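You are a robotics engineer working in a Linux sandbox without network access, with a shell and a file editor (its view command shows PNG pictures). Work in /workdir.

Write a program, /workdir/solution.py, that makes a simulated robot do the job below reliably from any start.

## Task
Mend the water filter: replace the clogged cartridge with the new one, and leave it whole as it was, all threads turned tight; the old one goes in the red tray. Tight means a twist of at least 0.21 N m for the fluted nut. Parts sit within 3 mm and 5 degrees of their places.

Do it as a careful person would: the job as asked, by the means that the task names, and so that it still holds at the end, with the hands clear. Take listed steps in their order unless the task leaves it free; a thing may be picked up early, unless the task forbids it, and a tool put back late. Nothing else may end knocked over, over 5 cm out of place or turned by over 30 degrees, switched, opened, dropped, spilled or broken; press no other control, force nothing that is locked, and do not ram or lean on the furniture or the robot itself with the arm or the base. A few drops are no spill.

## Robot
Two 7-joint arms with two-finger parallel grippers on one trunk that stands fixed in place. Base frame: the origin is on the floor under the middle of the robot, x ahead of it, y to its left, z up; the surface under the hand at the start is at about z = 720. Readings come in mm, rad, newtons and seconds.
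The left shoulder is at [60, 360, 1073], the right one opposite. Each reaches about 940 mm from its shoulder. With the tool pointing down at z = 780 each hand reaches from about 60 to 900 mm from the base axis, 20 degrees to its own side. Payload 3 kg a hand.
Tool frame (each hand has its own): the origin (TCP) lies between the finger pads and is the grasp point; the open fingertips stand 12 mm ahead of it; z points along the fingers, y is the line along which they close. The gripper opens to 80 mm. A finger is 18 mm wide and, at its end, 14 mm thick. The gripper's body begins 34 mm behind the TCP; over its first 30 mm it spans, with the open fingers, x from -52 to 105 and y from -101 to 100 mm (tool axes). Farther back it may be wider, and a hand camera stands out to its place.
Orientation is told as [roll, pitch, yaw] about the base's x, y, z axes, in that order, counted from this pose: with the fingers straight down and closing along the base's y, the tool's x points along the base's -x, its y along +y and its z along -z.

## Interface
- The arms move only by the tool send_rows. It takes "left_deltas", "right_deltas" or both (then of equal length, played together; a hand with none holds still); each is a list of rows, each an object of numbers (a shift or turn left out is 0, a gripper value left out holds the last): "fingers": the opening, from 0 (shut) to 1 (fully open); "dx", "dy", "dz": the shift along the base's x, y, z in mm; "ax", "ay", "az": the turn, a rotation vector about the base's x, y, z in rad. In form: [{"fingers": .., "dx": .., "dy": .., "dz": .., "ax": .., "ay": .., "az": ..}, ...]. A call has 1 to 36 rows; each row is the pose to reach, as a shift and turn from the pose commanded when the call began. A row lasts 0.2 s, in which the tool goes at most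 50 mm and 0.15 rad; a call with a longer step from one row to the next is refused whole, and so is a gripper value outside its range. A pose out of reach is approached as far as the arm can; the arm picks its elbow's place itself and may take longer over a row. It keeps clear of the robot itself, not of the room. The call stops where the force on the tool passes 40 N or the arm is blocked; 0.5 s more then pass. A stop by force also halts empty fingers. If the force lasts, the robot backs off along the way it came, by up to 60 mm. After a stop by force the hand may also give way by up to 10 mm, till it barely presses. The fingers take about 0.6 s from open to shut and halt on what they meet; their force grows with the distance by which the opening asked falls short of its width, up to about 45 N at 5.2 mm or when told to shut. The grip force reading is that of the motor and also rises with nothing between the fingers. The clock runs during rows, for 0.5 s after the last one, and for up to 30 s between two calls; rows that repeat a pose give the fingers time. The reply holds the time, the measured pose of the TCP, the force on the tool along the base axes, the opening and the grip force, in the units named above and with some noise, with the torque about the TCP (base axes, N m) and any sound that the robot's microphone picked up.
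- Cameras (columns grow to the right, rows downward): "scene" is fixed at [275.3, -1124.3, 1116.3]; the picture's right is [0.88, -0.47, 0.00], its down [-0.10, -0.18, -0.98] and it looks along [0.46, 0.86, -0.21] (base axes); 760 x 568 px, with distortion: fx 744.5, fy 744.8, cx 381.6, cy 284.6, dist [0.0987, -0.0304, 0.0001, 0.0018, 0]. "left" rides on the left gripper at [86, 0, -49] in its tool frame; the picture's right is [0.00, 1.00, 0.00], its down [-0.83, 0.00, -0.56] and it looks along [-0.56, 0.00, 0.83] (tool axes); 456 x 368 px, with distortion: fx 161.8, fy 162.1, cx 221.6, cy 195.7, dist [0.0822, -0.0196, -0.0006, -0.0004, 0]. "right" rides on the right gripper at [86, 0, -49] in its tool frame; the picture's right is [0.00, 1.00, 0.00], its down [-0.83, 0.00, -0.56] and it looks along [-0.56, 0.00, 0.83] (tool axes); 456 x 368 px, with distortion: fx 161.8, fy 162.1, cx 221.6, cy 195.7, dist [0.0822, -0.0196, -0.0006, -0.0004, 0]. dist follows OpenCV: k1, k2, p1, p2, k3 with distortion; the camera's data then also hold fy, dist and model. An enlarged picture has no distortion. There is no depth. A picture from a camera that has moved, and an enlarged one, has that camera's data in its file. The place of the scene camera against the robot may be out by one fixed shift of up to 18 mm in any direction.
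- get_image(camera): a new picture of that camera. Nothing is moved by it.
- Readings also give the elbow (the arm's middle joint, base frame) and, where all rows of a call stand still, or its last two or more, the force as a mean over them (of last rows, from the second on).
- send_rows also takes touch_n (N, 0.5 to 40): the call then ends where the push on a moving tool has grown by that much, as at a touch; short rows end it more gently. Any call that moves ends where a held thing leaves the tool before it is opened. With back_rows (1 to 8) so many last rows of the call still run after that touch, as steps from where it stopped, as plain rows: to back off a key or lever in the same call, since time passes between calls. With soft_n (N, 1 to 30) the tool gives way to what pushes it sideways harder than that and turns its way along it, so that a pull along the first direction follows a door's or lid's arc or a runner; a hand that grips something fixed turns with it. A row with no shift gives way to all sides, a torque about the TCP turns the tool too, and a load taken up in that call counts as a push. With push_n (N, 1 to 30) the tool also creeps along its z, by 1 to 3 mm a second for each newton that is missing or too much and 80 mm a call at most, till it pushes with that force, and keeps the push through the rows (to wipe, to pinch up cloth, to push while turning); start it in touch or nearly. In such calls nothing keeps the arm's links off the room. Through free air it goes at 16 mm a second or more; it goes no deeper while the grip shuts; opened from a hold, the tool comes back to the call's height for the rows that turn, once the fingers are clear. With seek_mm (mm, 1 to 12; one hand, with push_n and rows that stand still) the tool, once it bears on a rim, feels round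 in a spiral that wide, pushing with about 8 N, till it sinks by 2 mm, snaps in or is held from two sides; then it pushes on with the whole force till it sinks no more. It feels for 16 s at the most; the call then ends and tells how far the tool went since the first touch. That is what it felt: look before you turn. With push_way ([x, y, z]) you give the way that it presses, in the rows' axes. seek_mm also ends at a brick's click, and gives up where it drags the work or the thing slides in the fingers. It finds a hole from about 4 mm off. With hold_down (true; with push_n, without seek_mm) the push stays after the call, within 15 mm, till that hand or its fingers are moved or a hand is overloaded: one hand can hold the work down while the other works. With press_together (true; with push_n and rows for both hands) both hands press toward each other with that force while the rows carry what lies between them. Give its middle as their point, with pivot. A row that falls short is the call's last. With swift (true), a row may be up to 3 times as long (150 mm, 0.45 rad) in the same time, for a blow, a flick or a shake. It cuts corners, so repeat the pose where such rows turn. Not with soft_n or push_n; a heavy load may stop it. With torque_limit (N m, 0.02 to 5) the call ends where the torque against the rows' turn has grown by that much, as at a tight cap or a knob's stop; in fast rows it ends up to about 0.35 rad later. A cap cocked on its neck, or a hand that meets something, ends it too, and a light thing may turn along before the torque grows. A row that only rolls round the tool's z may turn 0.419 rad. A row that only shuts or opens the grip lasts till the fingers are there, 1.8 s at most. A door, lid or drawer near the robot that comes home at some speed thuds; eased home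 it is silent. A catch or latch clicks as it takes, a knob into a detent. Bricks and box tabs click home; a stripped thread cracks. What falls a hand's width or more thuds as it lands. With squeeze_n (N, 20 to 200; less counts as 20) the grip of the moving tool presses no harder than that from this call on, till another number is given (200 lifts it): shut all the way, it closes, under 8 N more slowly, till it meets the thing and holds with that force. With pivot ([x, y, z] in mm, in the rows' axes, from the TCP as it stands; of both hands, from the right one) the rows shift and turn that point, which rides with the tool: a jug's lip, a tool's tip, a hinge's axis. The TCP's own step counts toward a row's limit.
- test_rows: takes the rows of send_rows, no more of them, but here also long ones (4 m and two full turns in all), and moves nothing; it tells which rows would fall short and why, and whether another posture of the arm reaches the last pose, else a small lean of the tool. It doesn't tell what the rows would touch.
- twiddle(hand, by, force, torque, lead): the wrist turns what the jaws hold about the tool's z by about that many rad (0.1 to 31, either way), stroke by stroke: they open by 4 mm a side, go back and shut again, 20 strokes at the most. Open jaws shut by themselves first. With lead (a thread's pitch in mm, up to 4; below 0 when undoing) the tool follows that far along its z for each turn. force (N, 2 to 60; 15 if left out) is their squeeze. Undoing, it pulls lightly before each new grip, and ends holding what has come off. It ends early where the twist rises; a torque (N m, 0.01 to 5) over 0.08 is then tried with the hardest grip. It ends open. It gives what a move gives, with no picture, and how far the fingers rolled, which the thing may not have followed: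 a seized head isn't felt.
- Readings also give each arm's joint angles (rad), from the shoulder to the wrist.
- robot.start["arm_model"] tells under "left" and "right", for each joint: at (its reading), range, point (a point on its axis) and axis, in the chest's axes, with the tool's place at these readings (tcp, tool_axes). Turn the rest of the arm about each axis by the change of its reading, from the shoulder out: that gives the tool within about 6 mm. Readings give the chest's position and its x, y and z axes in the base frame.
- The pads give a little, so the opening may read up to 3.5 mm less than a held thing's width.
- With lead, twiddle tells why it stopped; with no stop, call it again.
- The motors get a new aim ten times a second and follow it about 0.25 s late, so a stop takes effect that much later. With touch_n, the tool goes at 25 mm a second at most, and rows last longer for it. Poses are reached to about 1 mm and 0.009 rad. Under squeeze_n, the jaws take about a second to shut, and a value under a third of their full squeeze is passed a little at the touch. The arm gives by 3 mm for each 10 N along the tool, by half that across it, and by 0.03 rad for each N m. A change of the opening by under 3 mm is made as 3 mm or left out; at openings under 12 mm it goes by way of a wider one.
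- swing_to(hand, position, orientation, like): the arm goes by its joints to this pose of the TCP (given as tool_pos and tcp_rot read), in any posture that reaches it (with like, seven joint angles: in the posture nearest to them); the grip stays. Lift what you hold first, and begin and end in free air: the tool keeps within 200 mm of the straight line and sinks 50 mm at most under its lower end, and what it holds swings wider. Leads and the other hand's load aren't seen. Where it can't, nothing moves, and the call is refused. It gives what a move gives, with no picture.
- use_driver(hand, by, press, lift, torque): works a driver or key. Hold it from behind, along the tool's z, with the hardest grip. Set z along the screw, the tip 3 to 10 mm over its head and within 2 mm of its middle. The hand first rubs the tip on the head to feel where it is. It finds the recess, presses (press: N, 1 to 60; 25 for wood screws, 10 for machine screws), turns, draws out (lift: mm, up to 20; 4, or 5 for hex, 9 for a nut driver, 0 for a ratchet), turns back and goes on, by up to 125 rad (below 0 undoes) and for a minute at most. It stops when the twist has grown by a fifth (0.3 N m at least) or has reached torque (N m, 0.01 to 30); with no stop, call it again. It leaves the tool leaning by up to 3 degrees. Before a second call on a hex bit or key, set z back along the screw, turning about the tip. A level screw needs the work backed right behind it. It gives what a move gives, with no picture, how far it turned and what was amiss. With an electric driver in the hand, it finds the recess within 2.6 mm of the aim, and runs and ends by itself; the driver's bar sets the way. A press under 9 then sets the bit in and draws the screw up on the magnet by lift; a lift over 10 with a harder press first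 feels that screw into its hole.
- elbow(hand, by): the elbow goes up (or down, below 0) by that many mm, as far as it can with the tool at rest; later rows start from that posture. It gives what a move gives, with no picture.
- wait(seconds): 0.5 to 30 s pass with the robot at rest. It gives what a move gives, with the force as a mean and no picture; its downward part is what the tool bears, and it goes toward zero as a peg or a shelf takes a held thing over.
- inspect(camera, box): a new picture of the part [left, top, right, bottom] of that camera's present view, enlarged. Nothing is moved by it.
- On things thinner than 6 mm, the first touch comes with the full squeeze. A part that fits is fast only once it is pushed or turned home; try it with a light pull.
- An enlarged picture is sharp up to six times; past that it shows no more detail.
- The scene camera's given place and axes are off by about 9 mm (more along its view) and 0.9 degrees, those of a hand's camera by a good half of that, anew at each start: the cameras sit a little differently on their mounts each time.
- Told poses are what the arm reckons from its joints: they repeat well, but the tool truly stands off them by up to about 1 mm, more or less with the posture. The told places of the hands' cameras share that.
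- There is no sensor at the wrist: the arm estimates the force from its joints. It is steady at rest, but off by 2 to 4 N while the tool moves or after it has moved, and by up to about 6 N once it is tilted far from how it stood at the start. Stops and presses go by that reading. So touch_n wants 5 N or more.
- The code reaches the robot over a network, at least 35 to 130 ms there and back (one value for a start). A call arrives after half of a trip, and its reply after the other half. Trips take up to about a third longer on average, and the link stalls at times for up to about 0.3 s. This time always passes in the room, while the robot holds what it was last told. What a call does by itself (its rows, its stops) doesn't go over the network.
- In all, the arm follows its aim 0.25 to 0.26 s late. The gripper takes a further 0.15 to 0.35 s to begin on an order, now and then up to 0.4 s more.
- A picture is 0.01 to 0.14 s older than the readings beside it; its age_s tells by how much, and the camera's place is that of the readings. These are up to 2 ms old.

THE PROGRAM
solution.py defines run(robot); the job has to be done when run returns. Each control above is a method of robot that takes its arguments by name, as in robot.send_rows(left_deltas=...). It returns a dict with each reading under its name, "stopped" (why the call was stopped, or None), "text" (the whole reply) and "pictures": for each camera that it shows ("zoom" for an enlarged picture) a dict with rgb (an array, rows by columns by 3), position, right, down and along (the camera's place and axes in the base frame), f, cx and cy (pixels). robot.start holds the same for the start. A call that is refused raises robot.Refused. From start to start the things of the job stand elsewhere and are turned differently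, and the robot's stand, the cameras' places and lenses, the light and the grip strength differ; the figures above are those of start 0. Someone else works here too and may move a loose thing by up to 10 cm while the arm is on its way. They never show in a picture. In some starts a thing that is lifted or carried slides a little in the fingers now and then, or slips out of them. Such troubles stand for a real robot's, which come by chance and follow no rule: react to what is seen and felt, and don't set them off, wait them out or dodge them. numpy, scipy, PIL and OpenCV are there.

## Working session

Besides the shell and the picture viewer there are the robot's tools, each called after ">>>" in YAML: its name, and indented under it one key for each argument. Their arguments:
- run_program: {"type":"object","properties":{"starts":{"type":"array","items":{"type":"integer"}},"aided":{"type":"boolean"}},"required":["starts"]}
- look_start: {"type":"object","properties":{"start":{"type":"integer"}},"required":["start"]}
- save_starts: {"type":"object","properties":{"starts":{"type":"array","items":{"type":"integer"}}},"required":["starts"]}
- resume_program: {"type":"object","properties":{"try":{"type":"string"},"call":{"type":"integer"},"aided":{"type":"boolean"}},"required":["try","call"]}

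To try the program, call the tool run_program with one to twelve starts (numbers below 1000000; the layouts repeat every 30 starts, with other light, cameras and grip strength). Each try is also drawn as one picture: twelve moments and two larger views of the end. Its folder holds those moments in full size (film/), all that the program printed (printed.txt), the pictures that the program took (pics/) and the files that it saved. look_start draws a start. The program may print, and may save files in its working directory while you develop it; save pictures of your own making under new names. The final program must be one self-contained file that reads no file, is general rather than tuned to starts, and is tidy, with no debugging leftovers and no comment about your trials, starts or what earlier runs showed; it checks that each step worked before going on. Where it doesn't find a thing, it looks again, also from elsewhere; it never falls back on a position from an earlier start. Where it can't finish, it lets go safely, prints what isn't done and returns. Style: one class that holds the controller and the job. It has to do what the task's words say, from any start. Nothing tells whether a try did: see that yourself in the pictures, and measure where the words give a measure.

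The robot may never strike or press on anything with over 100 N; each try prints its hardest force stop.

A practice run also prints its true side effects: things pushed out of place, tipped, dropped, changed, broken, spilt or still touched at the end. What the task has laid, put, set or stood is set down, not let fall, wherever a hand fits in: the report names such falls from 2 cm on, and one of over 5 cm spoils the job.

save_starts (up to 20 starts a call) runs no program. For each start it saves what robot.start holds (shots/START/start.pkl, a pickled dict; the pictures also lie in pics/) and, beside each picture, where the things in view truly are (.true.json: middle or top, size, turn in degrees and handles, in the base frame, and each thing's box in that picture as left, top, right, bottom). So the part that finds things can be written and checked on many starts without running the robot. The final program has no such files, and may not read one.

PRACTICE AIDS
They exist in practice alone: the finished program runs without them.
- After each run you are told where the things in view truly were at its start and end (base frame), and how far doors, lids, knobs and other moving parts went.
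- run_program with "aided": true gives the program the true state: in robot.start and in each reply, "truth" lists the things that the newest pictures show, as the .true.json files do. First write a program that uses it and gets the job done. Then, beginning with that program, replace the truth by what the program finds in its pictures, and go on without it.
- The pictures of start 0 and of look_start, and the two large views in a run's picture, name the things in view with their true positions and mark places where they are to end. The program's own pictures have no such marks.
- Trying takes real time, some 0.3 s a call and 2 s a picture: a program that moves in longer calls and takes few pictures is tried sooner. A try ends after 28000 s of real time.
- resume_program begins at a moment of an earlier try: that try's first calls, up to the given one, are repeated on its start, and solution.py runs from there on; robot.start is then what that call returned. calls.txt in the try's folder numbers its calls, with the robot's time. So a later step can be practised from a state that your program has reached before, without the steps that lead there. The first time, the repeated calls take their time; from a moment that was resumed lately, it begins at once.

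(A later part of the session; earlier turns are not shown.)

```bash
cd /workdir; cat dev/vis.py; cat dev/debug.py; cat dev/pk.py; cat dev/plan_test.py
```

```text
import contextlib
import itertools
from types import SimpleNamespace

import cv2
import numpy as np
from scipy.ndimage import gaussian_filter1d
from scipy.spatial.transform import Rotation

UP = np.array([0.0, 0.0, 1.0])
TABLE = 720.0

SHAPES = {
    "base": [(65.6, 3, 19.4, "solid"), (36, 27.6, 35.8, "solid"), (30.7, 36, 36, "hole"),
             (4, 28, 163, "solid"), (3, 164, 164, "hole")],
    "old": [(22, 0, 7.4, "solid"), (21.9, 7.4, 77.6, "solid"), (22, 77.6, 85, "solid"), (6.7, 85, 85, "hole")],
    "cap": [(19, 0, 9, "solid"), (12, 9, 14, "solid"), (5, 14, 14, "hole")],
    "housing": [(29, 0, 100, "clear"), (29, 100, 108, "solid"), (17, 108, 124, "solid"),
                (5, 124, 124, "hole")],
    "nut": [(9, 0, 6, "solid"), (14.9, 6.5, 15.8, "solid"), (4.5, 16.7, 16.7, "hole")],
}
SHAPES["new"] = SHAPES["old"]
CARTRIDGES = ("old", "new")
SEATS = {"base": 0, "old": 28, "new": 28, "cap": 113, "housing": 28, "nut": 152}
SPOUT = np.array([(54, 30), (64, 48), (75, 58), (85, 70), (85, 84), (85, 98), (85, 110), (90, 121),
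                  (100, 125), (110, 125), (120, 125), (130, 124)], float)
INLET_ANGLE = np.radians(100)
WORK_CENTRE, WORK_HALF = (730, -50), (310, 650)
# The colours that give a part away, the area (mm^2) that they cover, and their place along its axis.
MARKS = {"nut": (["black"], 800, 10), "cap": (["black"], 1200, 6), "housing": (["blue"], 2300, 111),
         "old": (["brown", "blue"], 3000, 45), "new": (["pale", "blue"], 3300, 45)}


def unit(v):
    return v / np.maximum(np.linalg.norm(v, axis=-1, keepdims=True), 1e-9)


def level(heading):
    return np.stack([np.cos(heading), np.sin(heading), 0 * heading], -1)


def turn(vector):
    return Rotation.from_rotvec(vector).as_matrix()


def stack(names):
    return [(r, lo + SEATS[n], hi + SEATS[n], c) for n in names for r, lo, hi, c in SHAPES[n]]


def project(pic, points):
    local = (points - pic.eye) @ pic.axes.T
    return pic.centre + pic.f * local[..., :2] / np.maximum(local[..., 2:], 1.0)


def sample(image, pixels, blend=cv2.INTER_LINEAR):
    flat = pixels.reshape(-1, 2).astype(np.float32)
    grid = np.resize(flat, (len(flat) // 1024 + 1, 1024, 2))
    values = cv2.remap(image, grid, None, blend, borderMode=cv2.BORDER_REPLICATE)
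    return values.reshape((-1,) + image.shape[2:])[:len(flat)].reshape(pixels.shape[:-1] + image.shape[2:])


def hand_boxes(gap):
    """Opposite corners of the pads, the fingers and the palm in the tool frame."""
    boxes = [((-22, -100, -50), (22, 100, -33))]
    for side in (-1, 1):
        for (x0, y0, z0), (x1, y1, z1) in (((-10, -1, -10), (10, 15, 13)), ((-12, 5, -34), (12, 28, -10))):
            boxes.append(((x0, side * (y0 + gap / 2), z0), (x1, side * (y1 + gap / 2), z1)))
    return [np.array(box, float) for box in boxes]


def hidden_by_hand(pic, points):
    start = (points - pic.tcp) @ pic.tool
    ray = (pic.eye - pic.tcp) @ pic.tool - start
    ray[np.abs(ray) < 1e-6] = 1e-6
    hidden = np.zeros(len(points), bool)
    for low, high in pic.boxes:
        a, b = (low - start) / ray, (high - start) / ray
        enter, leave = np.minimum(a, b).max(1), np.maximum(a, b).min(1)
        hidden |= (enter < leave) & (leave > 0)
    return hidden


def outline(pic, shape, foot, axis):
    """Points on the edges of a shape that the camera sees, and the edges' directions."""
    sight = pic.eye - foot
    eye_z = sight @ axis
    near = unit(sight - eye_z * axis + 1e-6)
    eye = np.array([sight @ near, 0, eye_z])
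    points, tangents = [], []
    for r, lo, hi, _ in shape:
        angle = np.linspace(0, 2 * np.pi, int(14 * r ** 0.6), endpoint=False)
        for z in {lo, hi}:
            points.append(np.c_[r * np.cos(angle), r * np.sin(angle), z + 0 * angle])
            tangents.append(np.c_[-np.sin(angle), np.cos(angle), 0 * angle])
        if hi > lo and eye[0] > r:
            z = np.linspace(lo + 1, hi - 1, int((hi - lo) ** 0.8))
            for side in (-1, 1):
                x = r * r / eye[0]
                points.append(np.c_[x + 0 * z, side * np.sqrt(r * r - x * x) + 0 * z, z])
                tangents.append(np.tile(UP, (len(z), 1)))
    points, tangents = np.vstack(points), np.vstack(tangents)
    ray = eye - points
    ray[np.abs(ray[:, 2]) < 1e-6, 2] = 1e-6
    seen = np.ones(len(points), bool)
    closest = -(points[:, :2] * ray[:, :2]).sum(1) / (ray[:, :2] ** 2).sum(1)
    for r, lo, hi, colour in shape:
        if colour not in ("hole", "clear"):
            a, b = (lo + 0.02 - points[:, 2]) / ray[:, 2], (hi - 0.02 - points[:, 2]) / ray[:, 2]
            enter, leave = np.maximum(np.minimum(a, b), 0), np.minimum(np.maximum(a, b), 1)
            nearest = points[:, :2] + np.clip(closest, enter, leave)[:, None] * ray[:, :2]
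            seen &= (enter >= leave) | (np.linalg.norm(nearest, axis=1) > r - 0.05)
    basis = np.array([near, np.cross(axis, near), axis])
    points, tangents = foot + points @ basis, tangents @ basis
    pixels = project(pic, points)
    seen &= ((pixels > 4) & (pixels < pic.size - 5)).all(1) & ~hidden_by_hand(pic, points)
    points, tangents = points[seen], tangents[seen]
    along = unit(project(pic, points + 0.1 * tangents) - pixels[seen])
    return points, np.c_[-along[:, 1], along[:, 0]]


def edge_offsets(pic, points, normals, reach):
    """How far (mm) along each normal the nearest clear edge lies, and how clear it is (0 to 1)."""
    scale = pic.f / ((points - pic.eye) @ pic.axes[2])
    span = max(reach * np.median(scale), 2.0)
    steps = np.arange(-np.ceil(span) - 3, np.ceil(span) + 3.1, 0.5)
    along = np.c_[normals[:, 1], -normals[:, 0]]
    pixels = (project(pic, points)[:, None, None] + normals[:, None, None] * steps[:, None, None]
              + along[:, None, None] * np.arange(-2, 3)[:, None])
    profile = sample(pic.tone, pixels).mean(2)
    slope = 2 * np.linalg.norm(gaussian_filter1d(profile, 2.0, axis=1, order=1), axis=2)
    peak = np.zeros_like(slope, bool)
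    peak[:, 1:-1] = (slope[:, 1:-1] >= slope[:, :-2]) & (slope[:, 1:-1] > slope[:, 2:])
    clarity = slope ** 2 / (slope ** 2 + pic.grain ** 2)
    merit = peak * (np.abs(steps) <= span) * clarity * slope ** 0.3 * np.exp(-(steps / span) ** 2)
    rows, best = np.arange(len(points)), np.clip(merit.argmax(1), 1, len(steps) - 2)
    a, b, c = (slope[rows, best + k] for k in (-1, 0, 1))
    offset = steps[best] + 0.25 * np.clip((a - c) / np.minimum(a - 2 * b + c, -1e-9), -1, 1)
    return offset / scale, clarity[rows, best] * (merit[rows, best] > 0)


def edge_terms(pic, shape, foot, axis, reach):
    """Edge points, the direction in space that each one measures, its misfit (mm) and its weight."""
    points, normals = outline(pic, shape, foot, axis)
    offsets, clarity = edge_offsets(pic, points, normals, reach)
    local = (points - pic.eye) @ pic.axes.T
    senses = np.c_[normals, -(normals * local[:, :2]).sum(1) / local[:, 2]] @ pic.axes
    return points, senses, offsets, clarity


def robust_step(jacobian, offsets, clarity, width, drift, sigma):
    """Least-squares step that shuns outliers; drift is how far the unknowns are from their prior."""
    step = np.zeros(len(sigma))
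    for _ in range(5):
        weight = clarity / (1 + ((offsets - jacobian @ step) / width) ** 2) ** 2 / 0.6 ** 2
        normal = jacobian.T @ (jacobian * weight[:, None]) + np.diag(sigma ** -2.0)
        step = np.linalg.solve(normal, jacobian.T @ (weight * offsets) - drift / sigma ** 2)
    return step


def edge_support(pic, points, normals):
    """Mean edge strength under each set of points."""
    pixels = project(pic, points)
    xx, xy, yy = np.moveaxis(sample(pic.edges, pixels, cv2.INTER_NEAREST), -1, 0)
    nx, ny = normals.T
    across = nx * nx * xx + 2 * nx * ny * xy + ny * ny * yy
    return (np.maximum(4 * across - 3 * (xx + yy), 0) / (xx + yy + pic.grain ** 2)).mean(-1)


def fit_shape(pic, shape, foot, axis, shift, lean=0.0, hinge=None, pivot=None):
    """Pose of a shape in a close picture. It is sought within shift (x, y, z in mm) of foot,
    and within lean (rad) of axis, turned about the hinge through pivot."""
    shift = np.array(shift, float)
    pivot = foot if pivot is None else pivot
    hinge = np.array([0.0, 1.0, 0.0]) if hinge is None else hinge
    stride = max(1.0, (np.prod(2 * shift + 1) * (1 + lean / 0.012) / 12000) ** (1 / 3))
    grid = np.array(list(itertools.product(*(np.arange(-(s // stride), s // stride + 1) * stride
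                                             for s in shift))))
    trials = []
    for angle in np.linspace(-lean, lean, 1 + 2 * int(lean / 0.02)):
        swing = turn(hinge * angle)
        start = pivot + swing @ (foot - pivot)
        points, normals = outline(pic, shape, start, swing @ axis)
        if len(points) < 30:
            continue
        skip = slice(None, None, len(points) // 250 + 1)
        support = edge_support(pic, points[skip] + grid[:, None], normals[skip])
        trials.append((support.max(), start + grid[support.argmax()], swing @ axis))
    if not trials:
        return SimpleNamespace(foot=foot, axis=axis, score=0.0)
    _, found, way = max(trials, key=lambda t: t[0])
    sigma = np.r_[np.maximum(shift, 0.2), np.full(3, max(lean, 1e-5))]
    for reach in (1.5 * stride, 1.2, 0.8, 0.6, 0.6):
        points, senses, offsets, clarity = edge_terms(pic, shape, found, way, reach)
        jacobian = np.c_[senses, np.cross(points - found, senses)]
        step = robust_step(jacobian, offsets, clarity, reach / 2,
                           np.r_[found - foot, np.cross(axis, way)], sigma)
        found, way = found + step[:3], turn(step[3:]) @ way
    score = (clarity * (np.abs(offsets) < 0.4)).mean()
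    return SimpleNamespace(foot=found, axis=way, score=score)


def aim(pic, error):
    """Places a picture's camera, given the error of its mount (shift and turn in its own axes)."""
    pic.eye = pic.told_eye + error[:3] @ pic.told_axes
    pic.axes = turn(error[3:]).T @ pic.told_axes


def make_picture(raw, tcp, tool, boxes, error):
    tone = np.log(raw["rgb"].astype(np.float32) + 20)
    soft = cv2.GaussianBlur(tone, (0, 0), 1.3)
    gx, gy = (cv2.Sobel(soft, cv2.CV_32F, *order, scale=1 / 8) for order in ((1, 0), (0, 1)))
    edges = np.dstack([(gx * gx).sum(2), (gx * gy).sum(2), (gy * gy).sum(2)])
    pic = SimpleNamespace(
        rgb=raw["rgb"], tone=tone, edges=cv2.GaussianBlur(edges, (0, 0), 1.0), grain=0.02,
        f=raw["f"], centre=np.array([raw["cx"], raw["cy"]]), size=np.array(tone.shape[1::-1]),
        told_eye=np.array(raw["position"], float),
        told_axes=np.array([raw["right"], raw["down"], raw["along"]], float),
        tcp=tcp, tool=tool, boxes=boxes)
    aim(pic, error)
    pic.clear = np.full(tone.shape[:2], 255, np.uint8)
    for low, high in boxes:
        corners = tcp + np.array(list(itertools.product(*zip(low, high)))) @ tool.T
        cv2.fillConvexPoly(pic.clear, cv2.convexHull(np.round(project(pic, corners)).astype(np.int32)), 0)
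    return pic


def solve_mount(pics, shape, foot):
    """Error of a hand camera's mount, from several views of one upright shape."""
    sigma = np.array([5, 5, 5, 0.01, 0.01, 0.01, 20, 20, 1.0])
    state = np.zeros(9)
    fits = [fit_shape(pic, shape, foot, UP, (25, 25, 12)) for pic in pics]
    terms = [edge_terms(pic, shape, fit.foot, UP, 0.6) for pic, fit in zip(pics, fits)]
    for round_ in range(8):
        rows, misses, weights = [], [], []
        for pic, fit, seen in zip(pics, fits, terms):
            if round_ == 0:
                points, senses, offsets, clarity = seen
                offsets, width = offsets + senses @ (fit.foot - foot), 3.0
            else:
                width = max(0.3, 1.2 - 0.2 * round_)
                points, senses, offsets, clarity = edge_terms(pic, shape, foot + state[6:], UP, 2 * width)
            rows.append(np.c_[-senses @ pic.axes.T, -np.cross(points - pic.eye, senses) @ pic.axes.T, senses])
            misses.append(offsets)
            weights.append(clarity)
        state += robust_step(np.vstack(rows), np.hstack(misses), np.hstack(weights), width, state, sigma)
        for pic in pics:
            aim(pic, state[:6])
    scores = [(w * (np.abs(m) < 0.4)).mean() for m, w in zip(misses, weights)]
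    return state[:6], foot + state[6:], scores


def soft_step(x):
    return 0.5 + 0.5 * np.tanh(x)


def colour_maps(pic):
    """How well each pixel fits each colour, judged against the table's blue in the same picture."""
    if not hasattr(pic, "colours"):
        red, green, blue = np.moveaxis(np.log(cv2.GaussianBlur(pic.rgb.astype(np.float32), (0, 0), 0.6) + 8), 2, 0)
        bluish = (red - blue < -0.25) & (red - blue > -1.0)
        if bluish.sum() < 500:
            bluish[:] = True
        warmth = red - blue - np.median((red - blue)[bluish])
        light = green - np.median(green[bluish])
        is_red = soft_step((red - green - 0.8) / 0.1)
        grey = soft_step((warmth - 0.28) / 0.08) * soft_step((1.05 - warmth) / 0.12)
        pic.colours = {
            "table": soft_step((0.2 - np.abs(warmth)) / 0.04) * soft_step((light + 0.8) / 0.1),
            "pale": grey * soft_step((light + 0.35) / 0.15),
            "black": soft_step((warmth - 0.15) / 0.1) * soft_step((-0.45 - light) / 0.12) * (1 - is_red),
            "blue": soft_step((-0.15 - warmth) / 0.08),
            "brown": soft_step((warmth - 0.7) / 0.12) * (1 - is_red) * soft_step((0.3 - light) / 0.1),
            "red": is_red}
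    return pic.colours


def in_view(pic, points):
    pixels = project(pic, points)
    inside = ((pixels >= 0) & (pixels < pic.size - 1)).all(-1) & ((points - pic.eye) @ pic.axes[2] > 1)
    return inside & (sample(pic.clear, pixels, cv2.INTER_NEAREST) > 0)


def colour_at(pic, colour, points):
    return sample(colour_maps(pic)[colour], project(pic, points))


def colour_share(pic, colour, points):
    """The share of the points in view, in each row of points, that have the colour."""
    seen = in_view(pic, points)
    return (colour_at(pic, colour, points) * seen).sum(-1) / np.maximum(seen.sum(-1), points.shape[-2] / 2)


def disc_score(pic, feet):
    """For each place, how well the picture shows the near side of the filter's pale disc there."""
    toward = np.arctan2(*(pic.eye - feet).T[1::-1])
    rim = level(toward[:, None] + np.radians(np.arange(-120, 121, 20)))
    return (colour_share(pic, "pale", feet[:, None] + 53 * rim + 23 * UP)
            * colour_share(pic, "table", feet[:, None] + 80 * rim + 5 * UP))


def at_height(pic, pixel, z):
    ray = np.r_[(pixel - pic.centre) / pic.f, 1] @ pic.axes
    return pic.eye + ray * (z - pic.eye[2]) / min(ray[2], -0.05)


def patches(pic, name, balls):
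    """Likelihood and middle pixel of each patch that may be the part; the balls hide known things."""
    colours, area, _ = MARKS[name]
    maps, known = colour_maps(pic), np.zeros_like(pic.clear)
    sphere = unit(np.array([v for v in itertools.product((-1, 0, 1), repeat=3) if any(v)], float))
    for *middle, radius in balls[(balls[:, :3] - pic.eye) @ pic.axes[2] > 60]:
        cv2.fillConvexPoly(known, cv2.convexHull(project(pic, middle + (radius + 3) * sphere).astype(np.int32)), 1)
    mask = (sum(maps[colour] for colour in colours) > 0.5) & (pic.clear > 0) & (known == 0)
    mask = cv2.morphologyEx(mask.astype(np.uint8), cv2.MORPH_CLOSE, np.ones((3, 3)))
    count, labels, stats, middles = cv2.connectedComponentsWithStats(
        cv2.morphologyEx(mask, cv2.MORPH_OPEN, np.ones((3, 3))))
    ground = np.maximum(np.maximum(maps["table"], maps["red"]), 0.7 * known)
    found = []
    for k in range(1, count):
        sight = at_height(pic, middles[k], TABLE + 25) - pic.eye
        scale = sight @ pic.axes[2] / pic.f
        size = stats[k, cv2.CC_STAT_AREA] * scale ** 2 * (unit(sight) @ pic.axes[2])
        if 0.15 < size / area < 4:
            distance = scale * cv2.distanceTransform((labels != k).astype(np.uint8), cv2.DIST_L2, 3)
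            around = ground[(distance > 6) & (distance < 24)].mean()
            if around > 0.4:
                found.append((around * np.exp(-np.log(size / area) ** 2 / 1.5), middles[k]))
    return sorted(found, key=lambda patch: -patch[0])


def resting_axes(name):
    """The ways a part can come to rest: its axis, and how far round the vertical that may be off."""
    axes = [(UP, 0.0)] + ([] if name in CARTRIDGES else [(-UP, 0.0)])
    for slope in (0, np.pi / 4) if name == "nut" else (0,):
        for heading in np.radians(np.arange(-75, 90 if name in CARTRIDGES else 270, 30)):
            axes.append((np.cos(slope) * level(heading) + np.sin(slope) * UP, 0.27))
    return axes


def depth_below(name, axis):
    """How far a part's lowest point lies under its foot."""
    across = np.hypot(*axis[:2])
    return max(r * across - z * axis[2] for r, lo, hi, _ in SHAPES[name] for z in (lo, hi))


def fit_patch(pic, name, pixel, floor):
    """The resting pose of a part that fits best where its patch of colour lies."""
    station, fits = MARKS[name][2], []
    for axis, spread in resting_axes(name):
        anchor = at_height(pic, pixel, floor + depth_below(name, axis) + station * axis[2])
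        fit = fit_shape(pic, SHAPES[name], anchor - station * axis, axis, (13, 13, 3), spread, UP, anchor)
        fit.axis = np.r_[np.hypot(*axis[:2]) * unit(fit.axis[:2]), axis[2]]
        fits.append(fit)
    return max(fits, key=lambda fit: fit.score)


def table_grid(centre, half, step):
    x, y = np.meshgrid(*(c + np.arange(-h, h + 1, step) for c, h in zip(centre, half)), indexing="ij")
    return np.dstack([x, y, np.full(x.shape, TABLE)])


def find_tray(pic):
    """Middle and heading of the red tray, if the picture shows all of it."""
    grid = table_grid(WORK_CENTRE, WORK_HALF, 3) + 22 * UP
    red = (colour_at(pic, "red", grid) > 0.5) & in_view(pic, grid)
    count, labels = cv2.connectedComponents(cv2.dilate(red.astype(np.uint8), np.ones((7, 7))))
    for k in range(1, count):
        cells = grid[red & (labels == k)][:, :2].astype(np.float32)
        middle, (a, b), angle = cv2.minAreaRect(cells)
        corners = np.c_[cv2.boxPoints((middle, (a + 6, b + 6), angle)), np.full(4, TABLE + 22)]
        if 135 < max(a, b) < 190 and 98 < min(a, b) < 150 and in_view(pic, corners).all():
            return np.r_[middle, TABLE], np.radians(angle + (90 if a < b else 0))
    return None


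def spout_points(foot, heading):
    return foot + np.outer(SPOUT[:, 0], level(heading)) + np.outer(SPOUT[:, 1], UP)


def spout_score(pic, foot, heading):
    """How much a thin tube and the inlet stub stand out from the table at this heading."""
    tube = spout_points(foot, heading)[2:]
    pixels = project(pic, tube)
    along = unit(np.gradient(pixels, axis=0))
    across = np.c_[-along[:, 1], along[:, 0]] * pic.f / ((tube - pic.eye) @ pic.axes[2])[:, None]
    other = 1 - colour_maps(pic)["table"]
    inner = np.max([sample(other, pixels + k * across) for k in (-3, 0, 3)], axis=0)
    outer = np.max([sample(other, pixels + k * across) for k in (-11, 11)], axis=0)
    pale = colour_at(pic, "pale", foot + 11 * UP + 78 * level(heading + INLET_ANGLE + np.array([0, -0.2, 0.2])))
    return (inner * (1 - outer) * in_view(pic, tube)).mean() + 0.3 * pale[0] * (1 - pale[1:].max())


import pickle as _pickle, time as _time, traceback as _tb
np.set_printoptions(precision=1, suppress=True, linewidth=200)
_LOG = open("log.txt", "w", buffering=1)
_S = SimpleNamespace(job=None, n=0, truth={})
_NAMES = {"nut": "fluted nut", "cap": "sealing cap", "housing": "clear filter housing", "old": "clogged cartridge", "new": "new cartridge"}


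def _log(*a):
    print(f"[{_S.job.reading.get('clock', 0):.0f}s #{_S.n}]" if _S.job else "", *a, file=_LOG)


def _short(v):
    if isinstance(v, SimpleNamespace):
        return "{" + " ".join(f"{k}={_short(x)}" for k, x in vars(v).items() if k not in ("rgb", "tone", "edges", "clear", "colours")) + "}"
    if isinstance(v, (float, np.floating)):
        return f"{v:.2f}"
    if isinstance(v, np.ndarray) and v.size <= 6:
        return "[" + " ".join(f"{x:.2f}" if abs(x) < 4 else f"{x:.1f}" for x in v.ravel()) + "]"
    if isinstance(v, np.ndarray):
        return f"<{v.shape}>"
    if isinstance(v, (list, tuple)):
        return "(" + ",".join(_short(x) for x in v[:8]) + ")"
    return str(v)


def _wrap(name):
    f = getattr(FilterRepair, name, None)
    if f is None:
        return

    def g(self, *a, **k):
        quiet = name in ("plan", "feel_down", "gauge_load", "candidates")
        if not quiet:
            _log(name, _short(a))
        try:
            r = f(self, *a, **k)
        except RuntimeError as e:
            if not getattr(e, "seen", 0):
                e.seen = 1
                _log("!!", name, e)
                print(f"{self.reading['clock']:.0f}s #{_S.n} {name}: {e}")
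            raise
        if quiet:
            _log(name, _short(a[1:] if name == "candidates" else a), "->", _short(r), _short(self.held) if name == "gauge_load" else "")
        return r
    setattr(FilterRepair, name, g)


for _n in ("take", "set_down", "thread_on", "plan", "search", "calibrate", "feel_down", "gauge_load", "candidates", "bring", "survey", "recover", "right_part", "stand_up", "find_base"):
    _wrap(_n)
_call = FilterRepair.call


def _dbg_call(self, control, **k):
    _S.job = self
    r = _call(self, control, **k)
    _S.n += 1
    for t in r.get("truth") or []:
        if "centre" in t and control in ("inspect", "get_image"):
            old = _S.truth.get(t["name"])
            new = (t["centre"], t["tilt"], t["yaw"])
            if old is None or np.abs(np.subtract(old[0], new[0])).max() > 0.5 or abs(old[1] - new[1]) > 0.5 or abs(old[2] - new[2]) > 2:
                _log("   truth", t["name"], *new)
            _S.truth[t["name"]] = new
    h = k.get("hand") or ("left" if "left_deltas" in k else "right")
    if control == "twiddle" or r.get("stopped"):
        _log("  ", control, {a: b for a, b in k.items() if "deltas" not in a}, "STOP", r.get("stopped"), "pos", r[h + "_tool_pos"], "F", r[h + "_ft_force"], "T", r[h + "_ft_torque"], "gap", r[h + "_finger_gap"],
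             [l for l in r["text"].split("\n") if l.startswith(("fingers rolled", "strokes", "sound", "micro", "heard"))])
    extra = [l for l in r["text"].split("\n") if not l.startswith(("left", "right", "clock", "chest", "stopped", "fingers rolled", "strokes"))]
    if extra and control not in ("inspect", "get_image"):
        _log("   text", extra)
    if control == "send_rows":
        q = r[h + "_joint angles"]
        if abs(q[4]) > 1.3 or q[5] < -0.56:
            _log("   posture", h, q, r[h + "_tool_pos"])
    return r


FilterRepair.call = _dbg_call
_fit, _solve, _look = fit_shape, solve_mount, FilterRepair.look


def _dbg_look(self, *a, **k):
    pic = _look(self, *a, **k)
    pic.n = _S.n
    _pickle.dump({k: v for k, v in vars(pic).items() if k not in ("tone", "edges", "clear")} | {"truth": dict(_S.truth)}, open(f"p{_S.n:03d}.pkl", "wb"))
    return pic


FilterRepair.look = _dbg_look


def fit_shape(pic, shape, foot, axis, shift, *a, **k):
    r = _fit(pic, shape, foot, axis, shift, *a, **k)
    if shift[0] != 25:
        what = [n for n, s in SHAPES.items() if s is shape] or ["stack"]
        _log(f"   fit p{pic.n:03d}", what[-1], "foot", _short(r.foot), "d", _short(r.foot - foot), f"lean {np.degrees(np.arccos(min(1, r.axis[2]))):.1f} score {r.score:.2f}")
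        im = cv2.resize(pic.rgb[..., ::-1], None, fx=1.5, fy=1.5, interpolation=cv2.INTER_CUBIC)
        if r.score > 0:
            P, S, o, c = edge_terms(pic, shape, r.foot, r.axis, 0.6)
            for u, oo, cc in zip(project(pic, P), o, c):
                cv2.circle(im, tuple(int(x) for x in (u + .5) * 1.5), 1, (0, 255, 0) if cc > .5 and abs(oo) < .4 else (0, 0, 255), -1)
        cv2.putText(im, f"{what[-1]} {r.score:.2f}", (4, 40), 0, 0.7, (0, 255, 255), 2)
        cv2.imwrite(f"f{pic.n:03d}.jpg", im)
    return r


def solve_mount(pics, shape, foot):
    r = _solve(pics, shape, foot)
    _log("   mount", _short(r[0][:3]), _short(np.degrees(r[0][3:])), "foot", _short(r[1]), _short(r[2]))
    return r


_run = run


def run(robot):
    try:
        _run(robot)
    except Exception:
        _log(_tb.format_exc())
        print(_tb.format_exc()[-300:])
    _log("END")
import sys,pickle,glob,json,time,numpy as np,cv2
sys.path[:0]=['/workdir','/workdir/dev']
from types import SimpleNamespace as NS
from mont import mont
G={}; exec(open('/workdir/dev/vis.py').read()+open('/workdir/dev/job.py').read(),G); V=NS(**G)
np.set_printoptions(precision=1,suppress=True,linewidth=200)
def load(f):
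    d=pickle.load(open(f,'rb'))
    raw=dict(rgb=d['rgb'],f=d['f'],cx=d['centre'][0],cy=d['centre'][1],position=d['eye'],right=d['axes'][0],down=d['axes'][1],along=d['axes'][2])
    p=V.make_picture(raw,d['tcp'],d['tool'],d['boxes'],np.zeros(6)); p.truth=d['truth']; return p
def colours(p):
    m=V.colour_maps(p); im=np.zeros(p.rgb.shape,np.float32)
    for k,c in dict(table=(90,90,90),pale=(255,255,255),black=(0,255,0),blue=(255,80,0),brown=(0,160,255),red=(0,0,255)).items(): im+=m[k][...,None]*np.array(c)
    return np.clip(im,0,255).astype(np.uint8)*(p.clear>0)[...,None]
from pk import *
from kin import truth
from scipy.spatial.transform import Rotation as Rot
def startpics(s):
    d=pickle.load(open(f'/workdir/shots/{s}/start.pkl','rb')); o=[]
    for h in('left','right'):
        p=dict(d['pictures'][h]); K=np.array([[p['f'],0,p['cx']],[0,p['fy'],p['cy']],[0,0,1]]); K2=K.copy(); K2[1,1]=p['f']
        p['rgb']=cv2.undistort(p['rgb'],K,p['dist'],None,K2)
        o.append(V.make_picture(p,np.array(d[h+'_tool_pos']),Rot.from_euler('xyz',d[h+'_tcp_rot']).as_matrix()@V.FINGERS_DOWN,V.hand_boxes(80),np.zeros(6)))
    return o
def world(s):
    T=truth(s); j=V.FilterRepair.__new__(V.FilterRepair)
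    j.grid=V.table_grid(V.WORK_CENTRE,V.WORK_HALF,5); j.pics=startpics(s)
    j.bare=np.any([(V.colour_at(p,'table',j.grid)>.5)&V.in_view(p,j.grid) for p in j.pics],axis=0)
    f=lambda n,k='centre':np.r_[T[n][k][:2],720.]
    j.base=f('fluted nut'); j.spout=np.radians(T['fluted nut']['yaw']+40); j.tray=(f('scrap','top'),np.radians(T['scrap']['yaw']))
    j.stack=['base','old','cap','housing','nut']; j.parts={'new':NS(spot=f('new cartridge'),axis=V.UP)}; j.held=None; j.placed={}
    return j
def step(j,name,site,out):
    for _ in range(6):
        m=j.plan(name,site); g=m.grip
        j.stack=[n for n in j.stack if n!=name]; j.parts.pop(name,None)
        if m.site=='rod': j.stack.append(name)
        else: j.parts[name]=NS(spot=m.spot,axis=V.turn(V.bearing(g.hand,m.spot)*V.UP)@g.axis)
        mm=j.margins(g.hand,name,m.spot[None],g.axis,m.angles,m.site=='rod')[0]
        d=np.degrees(np.r_[g.start,m.angles]).round().astype(int)
        out.append(f"{name[:3]}>{m.site[:2]}:{g.hand[0].upper()}{d[0]}"+(f"s{d[1]}" if d[1] else '')+(f">{d[2]}" if d[2]!=d[0] else '')+(f"e{d[3]}" if d[3] else '')+(f"m{min(g.margin,mm):.0f}" if min(g.margin,mm)<20 else ''))
        if g.axis[2]>.9:
            j.placed[name]=m.site
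            if m.site==site: return
    raise RuntimeError('loop')
if __name__=='__main__':
  for s in range(30):
    j=world(s); out=[]; t=time.time(); feet=j.grid.reshape(-1,3)
    sc=np.max([V.disc_score(p,feet) for p in j.pics],axis=0); far=np.linalg.norm(feet-j.base,axis=1)>60
    out.append(f"disc {sc[~far].max():.2f}/{sc[far].max():.2f} {np.linalg.norm(feet[(sc*~far).argmax()]-j.base):.0f}")
    try:
      for name,site in V.STEPS: step(j,name,site,out)
    except RuntimeError as e: out.append('FAIL '+str(e))
    print(s,' '.join(out),round(time.time()-t,1),flush=True)
```

```bash
cd /workdir; sed -n 240,500p dev/job.py
```

```text
    def rise(self, hand, height, speed=80):
        position = self.pose(hand)[0]
        if position[2] < height - 1:
            self.move(hand, self.pulled_in(hand, np.r_[position[:2], height], self.angles(hand)), speed=speed)

    def travel(self, hand, goal, angles, opening=None):
        """Up, across and down, with the other hand out of the way."""
        if self.working not in (None, hand):
            self.park(self.working)
        self.working = hand
        goal, now = self.pulled_in(hand, goal, angles), self.angles(hand)
        if np.linalg.norm((goal - self.pose(hand)[0])[:2]) > 10 or np.abs(now - angles).max() > 0.1:
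            height = max(self.cruise_height(hand, now), self.cruise_height(hand, angles))
            self.rise(hand, height)
            self.move(hand, self.pulled_in(hand, np.r_[goal[:2], max(goal[2], height)], angles), angles, opening=opening)
            if goal[2] > height:
                return
        self.move(hand, goal, angles, speed=100, opening=opening)

    def park(self, hand):
        """Draws a hand back, high over its own side. A load keeps its attitude."""
        self.working = hand
        pitch = self.angles(hand)[0] if self.carries(hand) else 0.0
        self.travel(hand, np.array([520.0 + 100 * max(pitch, 0), 400.0 * SIDES[hand], 1080.0]), np.array([pitch, 0.0]))
        self.working = None

    # ---- Looking ----

    def read_lens(self, hand):
        """A hand camera's data, with its told place in the tool frame."""
        raw = self.call("get_image", camera=hand)["pictures"][hand]
        tcp, tool = self.pose(hand)
        return SimpleNamespace(
            eye=(raw["position"] - tcp) @ tool, axes=np.array([raw["right"], raw["down"], raw["along"]]) @ tool,
            f=raw["f"], centre=np.array([raw["cx"], raw["cy"]]), bend=raw.get("dist", [0, 0])[:2],
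            size=np.array(raw["rgb"].shape[1::-1]))

    def frame(self, hand, tcp, tool, middle, radius):
        """The box round a ball in the camera's view, or None if its middle is out of view."""
        lens = self.lenses[hand]
        local = lens.axes @ ((middle - tcp) @ tool - lens.eye) - self.mount_errors[hand][:3]
        if local[2] < 0.45 * np.linalg.norm(local):
            return None
        slope = local[:2] / local[2]
        square = slope @ slope
        pixel = lens.centre + lens.f * slope * (1 + lens.bend[0] * square + lens.bend[1] * square ** 2)
        if (pixel < 5).any() or (pixel > lens.size - 5).any():
            return None
        half = np.minimum(lens.size / lens.size[1] * max(30, lens.f * radius / local[2]), lens.size / 2)
        pixel = np.clip(pixel, half, lens.size - half)
        return [int(round(v)) for v in np.r_[pixel - half, pixel + half]]

    def look(self, hand, middle=None, radius=None, mask_load=True):
        """An undistorted picture of a ball, or of the camera's whole view."""
        box = [0, 0, *self.lenses[hand].size.tolist()]
        if middle is not None:
            box = self.frame(hand, *self.pose(hand), middle, radius) or box
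        raw = self.call("inspect", camera=hand, box=box)["pictures"]["zoom"]
        boxes = hand_boxes(self.gap(hand))
        if self.carries(hand) and mask_load:
            radius, height = size_of(self.held.name)
            ends = self.held.foot + np.outer([0, height], self.held.axis)
            spread = radius * np.sqrt(np.maximum(1 - self.held.axis ** 2, 0)) + 1
            boxes.append((ends.min(0) - spread, ends.max(0) + spread))
        return make_picture(raw, *self.pose(hand), boxes, self.mount_errors[hand])

    def overview(self, view):
        """Pictures from high up by the free hands. They show where the table is bare and where the tray is."""
        ahead, pics = view[0], []
        for hand, aside in zip(SIDES, view[1]):
            if not self.carries(hand):
                self.travel(hand, np.array([ahead, aside, 1060.0]), np.zeros(2), opening=80)
                pics.append(self.look(hand))
        seen = np.array([in_view(pic, self.grid) for pic in pics])
        bare = (seen & np.array([colour_at(pic, "table", self.grid) > 0.5 for pic in pics])).any(0)
        self.bare = bare if self.bare is None else np.where(seen.any(0), bare, self.bare)
        trays = [(np.linalg.norm(tray[0] - pic.eye), tray) for pic in pics for tray in [find_tray(pic)] if tray]
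        if trays:
            self.tray = min(trays, key=lambda entry: entry[0])[1]
        return pics

    def nearer_hand(self, point):
        free = [hand for hand in SIDES if not self.carries(hand)]
        return min(free, key=lambda hand: np.linalg.norm(from_shoulder(hand, point)))

    def find_base(self):
        """Finds the filter's foot and the heading of its spout."""
        feet = self.grid.reshape(-1, 3)
        for view in OVERVIEWS:
            scores = np.max([disc_score(pic, feet) for pic in self.overview(view)], axis=0)
            while scores.max() > 0.45:
                foot = feet[scores.argmax()]
                scores[np.linalg.norm(feet - foot, axis=1) < 60] = 0
                hand = self.nearer_hand(foot)
                self.travel(hand, beside(hand, foot, (-20, 0, 290)), np.zeros(2), opening=80)
                fit = fit_shape(self.look(hand, foot + 95 * UP, 95), stack(self.stack), foot, UP, (25, 25, 12))
                if fit.score > 0.4:
                    self.base = np.r_[fit.foot[:2], TABLE]
                    pic = self.look(hand, fit.foot + 60 * UP, 170)
                    self.spout = max(np.radians(np.arange(-180, 180, 2)), key=lambda a: spout_score(pic, fit.foot, a))
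                    return
        raise RuntimeError("the filter was not found")

    def calibrate(self, hand):
        """Finds the error of a hand's camera, and the filter's exact place, from views all round it."""
        pics, middle = [], self.base + 130 * UP
        for offset, pitch, spin in CALIBRATION_VIEWS:
            angles = np.radians([pitch, -SIDES[hand] * spin])
            goal = self.pulled_in(hand, beside(hand, self.base, offset), angles)
            if self.frame(hand, goal, tool_at(hand, goal, angles), middle, 66):
                self.travel(hand, goal, angles, opening=80)
                pics.append(self.look(hand, middle, 66))
        error, foot, scores = solve_mount(pics, stack(self.stack), self.base)
        if np.median(scores) < 0.5:
            raise RuntimeError(f"the {hand} camera could not be calibrated")
        self.mount_errors[hand], self.base = error, np.r_[foot[:2], TABLE]

    def sight_base(self, hand):
        """The filter's foot, from where the hand is."""
        pic = self.look(hand, self.base + 95 * UP, 80)
        fit = fit_shape(pic, stack(self.stack), self.base, UP, (8, 8, 1))
        if fit.score < 0.38:
            raise RuntimeError("the filter is not as it was left")
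        self.base = np.r_[fit.foot[:2], TABLE]
        return fit.foot

    def view_rod(self, hand, angles):
        self.travel(hand, beside(hand, self.base, (-55 * np.sin(angles[0]), 0, ROD_TOP + 50)), angles, opening=80)
        return self.sight_base(hand)

    def sight_on_rod(self, hand, name, low, high):
        """A part's foot on the rod, between two heights over the filter's foot; None if it isn't there."""
        radius, height = size_of(name)
        foot, play = self.base + (low + high) / 2 * UP, (high - low) / 2
        pic = self.look(hand, foot + height / 2 * UP, np.hypot(radius, 0.6 * (height / 2 + play)) + 6)
        fit = fit_shape(pic, SHAPES[name], foot, UP, (3, 3, play))
        return fit.foot if fit.score > 0.5 else None

    def top_of(self, name, part):
        return part.spot[2] + depth_below(name, part.axis) + depth_below(name, -part.axis)

    def note(self, name, foot, axis):
        self.parts[name] = SimpleNamespace(spot=foot - foot_offset(name, axis), axis=axis)

    def sight_part(self, hand, name, angles):
        """Takes a close look at a loose part and corrects its place. Forgets the part if it is gone."""
        part, (radius, height) = self.parts[name], size_of(name)
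        above = self.top_of(name, part) + hand_hang(angles, 80) + 25
        self.travel(hand, np.r_[part.spot[:2], above], angles, opening=80)
        foot = part.spot + foot_offset(name, part.axis)
        middle = foot + height / 2 * part.axis
        pic = self.look(hand, middle, np.hypot(radius, height / 2) + 12)
        lying = abs(part.axis[2]) < 0.9
        fit = fit_shape(pic, SHAPES[name], foot, part.axis, (8, 8, 2), 0.1 * lying, UP, middle)
        if fit.score < 0.55:
            del self.parts[name]
            raise RuntimeError(f"the {LABELS[name]} is not where it was")
        self.note(name, fit.foot, np.r_[np.hypot(*part.axis[:2]) * unit(fit.axis[:2]), part.axis[2]])

    def identify(self, name, point):
        """Looks from near by at a patch of the part's colours, and notes the part if it is that."""
        hand = self.nearer_hand(point)
        self.travel(hand, np.r_[beside(hand, point, (-15, 0, 0))[:2], CRUISE + 15], np.zeros(2), opening=80)
        wide = self.look(hand, point, 130)
        near = [pixel for _, pixel in patches(wide, name, self.known_balls(name))
                if np.linalg.norm(at_height(wide, pixel, point[2]) - point) < 110]
        for pixel in near[:2]:
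            middle = at_height(wide, pixel, TABLE + size_of(name)[1] / 2)
            pic = self.look(hand, middle, 0.75 * size_of(name)[1] + 25)
            on_disc = np.hypot(*(middle - self.base)[:2]) < 62
            fit = fit_patch(pic, name, project(pic, middle), TABLE + (SEATS["old"] if on_disc else 1))
            if fit.score > 0.58:
                self.note(name, fit.foot, fit.axis)
                return True
        return False

    def search(self, name):
        """Finds a part whose place is not known: on the rod if it may have fallen there, else on the table."""
        if len(self.stack) == {"cap": 2, "housing": 3, "nut": 4}.get(name, 1):
            hand = self.nearer_hand(self.base)
            self.travel(hand, beside(hand, self.base, (-40, 0, ROD_TOP + 135)), np.zeros(2), opening=80)
            if self.sight_on_rod(hand, name, SEATS[name] - 3, ROD_TOP) is not None:
                self.stack.append(name)
                return
        tried = []
        for view in OVERVIEWS:
            leads = [(likelihood, at_height(pic, pixel, TABLE + 25)) for pic in self.overview(view)
                     for likelihood, pixel in patches(pic, name, self.known_balls(name))]
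            for _, point in sorted(leads, key=lambda lead: -lead[0])[:4]:
                if np.linalg.norm(point - self.base) < 700 and all(np.linalg.norm(point - old) > 15 for old in tried):
                    tried.append(point)
                    if self.identify(name, point):
                        return
        raise RuntimeError(f"the {LABELS[name]} was not found")

    def gauge_load(self, angles):
        """Measures how the part sits in the fingers. Returns the angles that make up for its lean."""
        held, hand = self.held, self.held.grip.hand
        radius, height = size_of(held.name)
        tcp, tool = self.pose(hand)
        foot, axis = tcp + tool @ held.foot, tool @ held.axis
        pic = self.look(hand, foot + height / 2 * axis, np.hypot(radius, height / 2) + 8, mask_load=False)
        for shift, lean in (((3, 3, 4), 0.06), ((5, 5, 12), 0.4)):
            fit = fit_shape(pic, SHAPES[held.name], foot, axis, shift, lean, pic.tool[:, 1], pic.tcp)
            if fit.score > 0.55:
                held.foot, held.axis = (fit.foot - pic.tcp) @ pic.tool, fit.axis @ pic.tool
                break
        lean = np.arctan2(np.cross(held.taken_axis, held.axis)[1], held.taken_axis @ held.axis)
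        return angles + [lean * np.cos(angles[1]), 0]

    # ---- Planning ----

    def known_balls(self, skip):
        """Balls that stand for the rod, what is on it, and the loose parts but one."""
        balls = [balls_along(self.base + np.outer([40, 75, 110, 135, 158], UP), 7),
                 balls_along(self.base + 25 * level(np.radians(np.arange(0, 360, 45))) + 27 * UP, 12)]
        balls += [part_balls(name, self.base + SEATS[name] * UP, UP) for name in self.stack[1:]]
        if skip in CARTRIDGES:
            balls.append(self.base_balls())
        balls += [part_balls(name, part.spot + foot_offset(name, part.axis), part.axis)
                  for name, part in self.parts.items() if name != skip]
        return np.vstack(balls)

    def base_balls(self):
        rim = self.base + 50 * level(np.radians(np.arange(0, 360, 24))) + 12 * UP
        inlet = self.base + 80 * level(self.spout + INLET_ANGLE) + 11 * UP
        return np.vstack([balls_along(rim, 17), np.r_[inlet, 10], balls_along(spout_points(self.base, self.spout), 7)])

    def in_tray(self, offsets):
        middle, heading = self.tray
        return middle + np.array(offsets) @ level(heading + np.array([0, np.pi / 2]))

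    def obstacles(self, skip, at_rod):
        """Balls for all that the arm has to stay clear of. At the rod, that and what is on it don't count."""
        rim = [(x, y) for x in np.linspace(-72, 72, 9) for y in (-52, 52)]
        rim += [(x, y) for x in (-72, 72) for y in np.linspace(-34, 34, 5)]
        known = self.known_balls(skip)
        if at_rod:
            known = known[np.linalg.norm((known[:, :3] - self.base)[:, :2], axis=1) > 1]
        return np.vstack([known, self.base_balls(), balls_along(self.in_tray(rim) + 23 * UP, 8)])

    def margins(self, hand, name, spots, axis, angles, at_rod=False):
        """The reach and room (mm, 30 at most) left to a hand that holds a part at each of the spots."""
        offset, width = grip_point(name, axis, angles[0])
        tcp, opening = beside(hand, spots, offset), opening_for(name, width)
        outer, inner = np.minimum(arm_posture(hand, tcp, angles[0])[2:],
                                  arm_posture(hand, tcp + (CRUISE - spots[:, 2:]) * UP, angles[0])[2:])
        floor = 15 * (offset[2] - hand_hang(angles, opening))
        margins = np.minimum(np.minimum(3 * (outer - 3), inner), min(floor, 30))
        open_ = margins > 0
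        if open_.any():
            room = arm_room(hand, tcp[open_], angles, opening, self.obstacles(name, at_rod))
            margins[open_] = np.minimum(margins[open_], room)
        return margins - 2 * abs(angles[1]) * (margins > 10)

    def grips(self, name, part):
        """The ways to take a part as it rests, each with the hand's angles at which it can then be set down."""
        settings, on_rod = GRIPS[name], name in self.stack
        for hand in SIDES:
            axis = part.axis @ turn(bearing(hand, part.spot) * UP)
```

```bash
cd /workdir; sed -n 496,535p dev/job.py
```

```text
    def grips(self, name, part):
        """The ways to take a part as it rests, each with the hand's angles at which it can then be set down."""
        settings, on_rod = GRIPS[name], name in self.stack
        for hand in SIDES:
            axis = part.axis @ turn(bearing(hand, part.spot) * UP)
            flat, heading, ways = abs(axis[2]) > 0.9, np.arctan2(axis[1], axis[0]), []
            for pitch in np.radians(settings.rod if on_rod else settings.table if axis[2] > 0.9 else [0, 15, 28]):
                if flat:
                    spins = np.radians([0, 30, -30, 60, -60, 90, -90, -150 * SIDES[hand]] if pitch == 0 else [0])
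                    ways += [((pitch, spin), [(pitch, end) for end in spins], axis) for spin in spins]
                    continue
                across = np.arctan2(axis[1], axis[0] * np.cos(pitch) + axis[2] * np.sin(pitch))
                for half in (0, np.pi):
                    start = (pitch, wound(hand, across + half))
                    if abs(start[1] + SIDES[hand] * np.pi / 4) < 2.7:
                        ways.append((start, [start], axis) if pitch else
                                    (start, [(0, wound(hand, half))], axis @ turn(heading * UP)))
            if axis[2] < 0.9 and (flat or abs(heading) < 0.12):
                swing = min(np.arccos(axis[2]), np.pi / 2)
                ways += [((end - swing, 0), [(end, 0)], level(0.0) if flat else UP) for end in np.radians(settings.stood)]
            for start, ends, then in ways:
                margin = self.margins(hand, name, part.spot[None], axis, start, on_rod)[0]
                if margin > 0:
                    yield SimpleNamespace(hand=hand, start=np.array(start), ends=ends, axis=then, margin=margin)

    def final_spots(self, name, site):
        """Where a part may end on the rod or in the tray, and how good each place is."""
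        if site == "rod":
            return self.base[None] + SEATS[name] * UP, np.zeros(1)
        shifts = list(itertools.product((-34, -17, 0, 17, 34), (-14, 0, 14)))
        return self.in_tray(shifts) + TRAY_FLOOR * UP, -0.25 * np.linalg.norm(shifts, axis=1)

    def parking_spots(self, name, axis):
        """Bare places for a part, and how good each is: roomy, near, and out of the cartridges' way."""
        radius, height = size_of(name)
        bare = cv2.morphologyEx(self.bare.astype(np.uint8), cv2.MORPH_CLOSE, np.ones((3, 3)))
        space = 5 * cv2.distanceTransform(np.pad(bare, 1), cv2.DIST_L2, 3)[1:-1, 1:-1][::3, ::3].ravel()
        spots, balls = self.grid[::3, ::3].reshape(-1, 3), self.obstacles(name, False)
        space = np.minimum(space, (np.linalg.norm(spots[:, None, :2] - balls[:, :2], axis=2) - balls[:, 3]).min(1))
        space -= radius if abs(axis[2]) > 0.9 else max(radius, GRIPS[name].balance)
```

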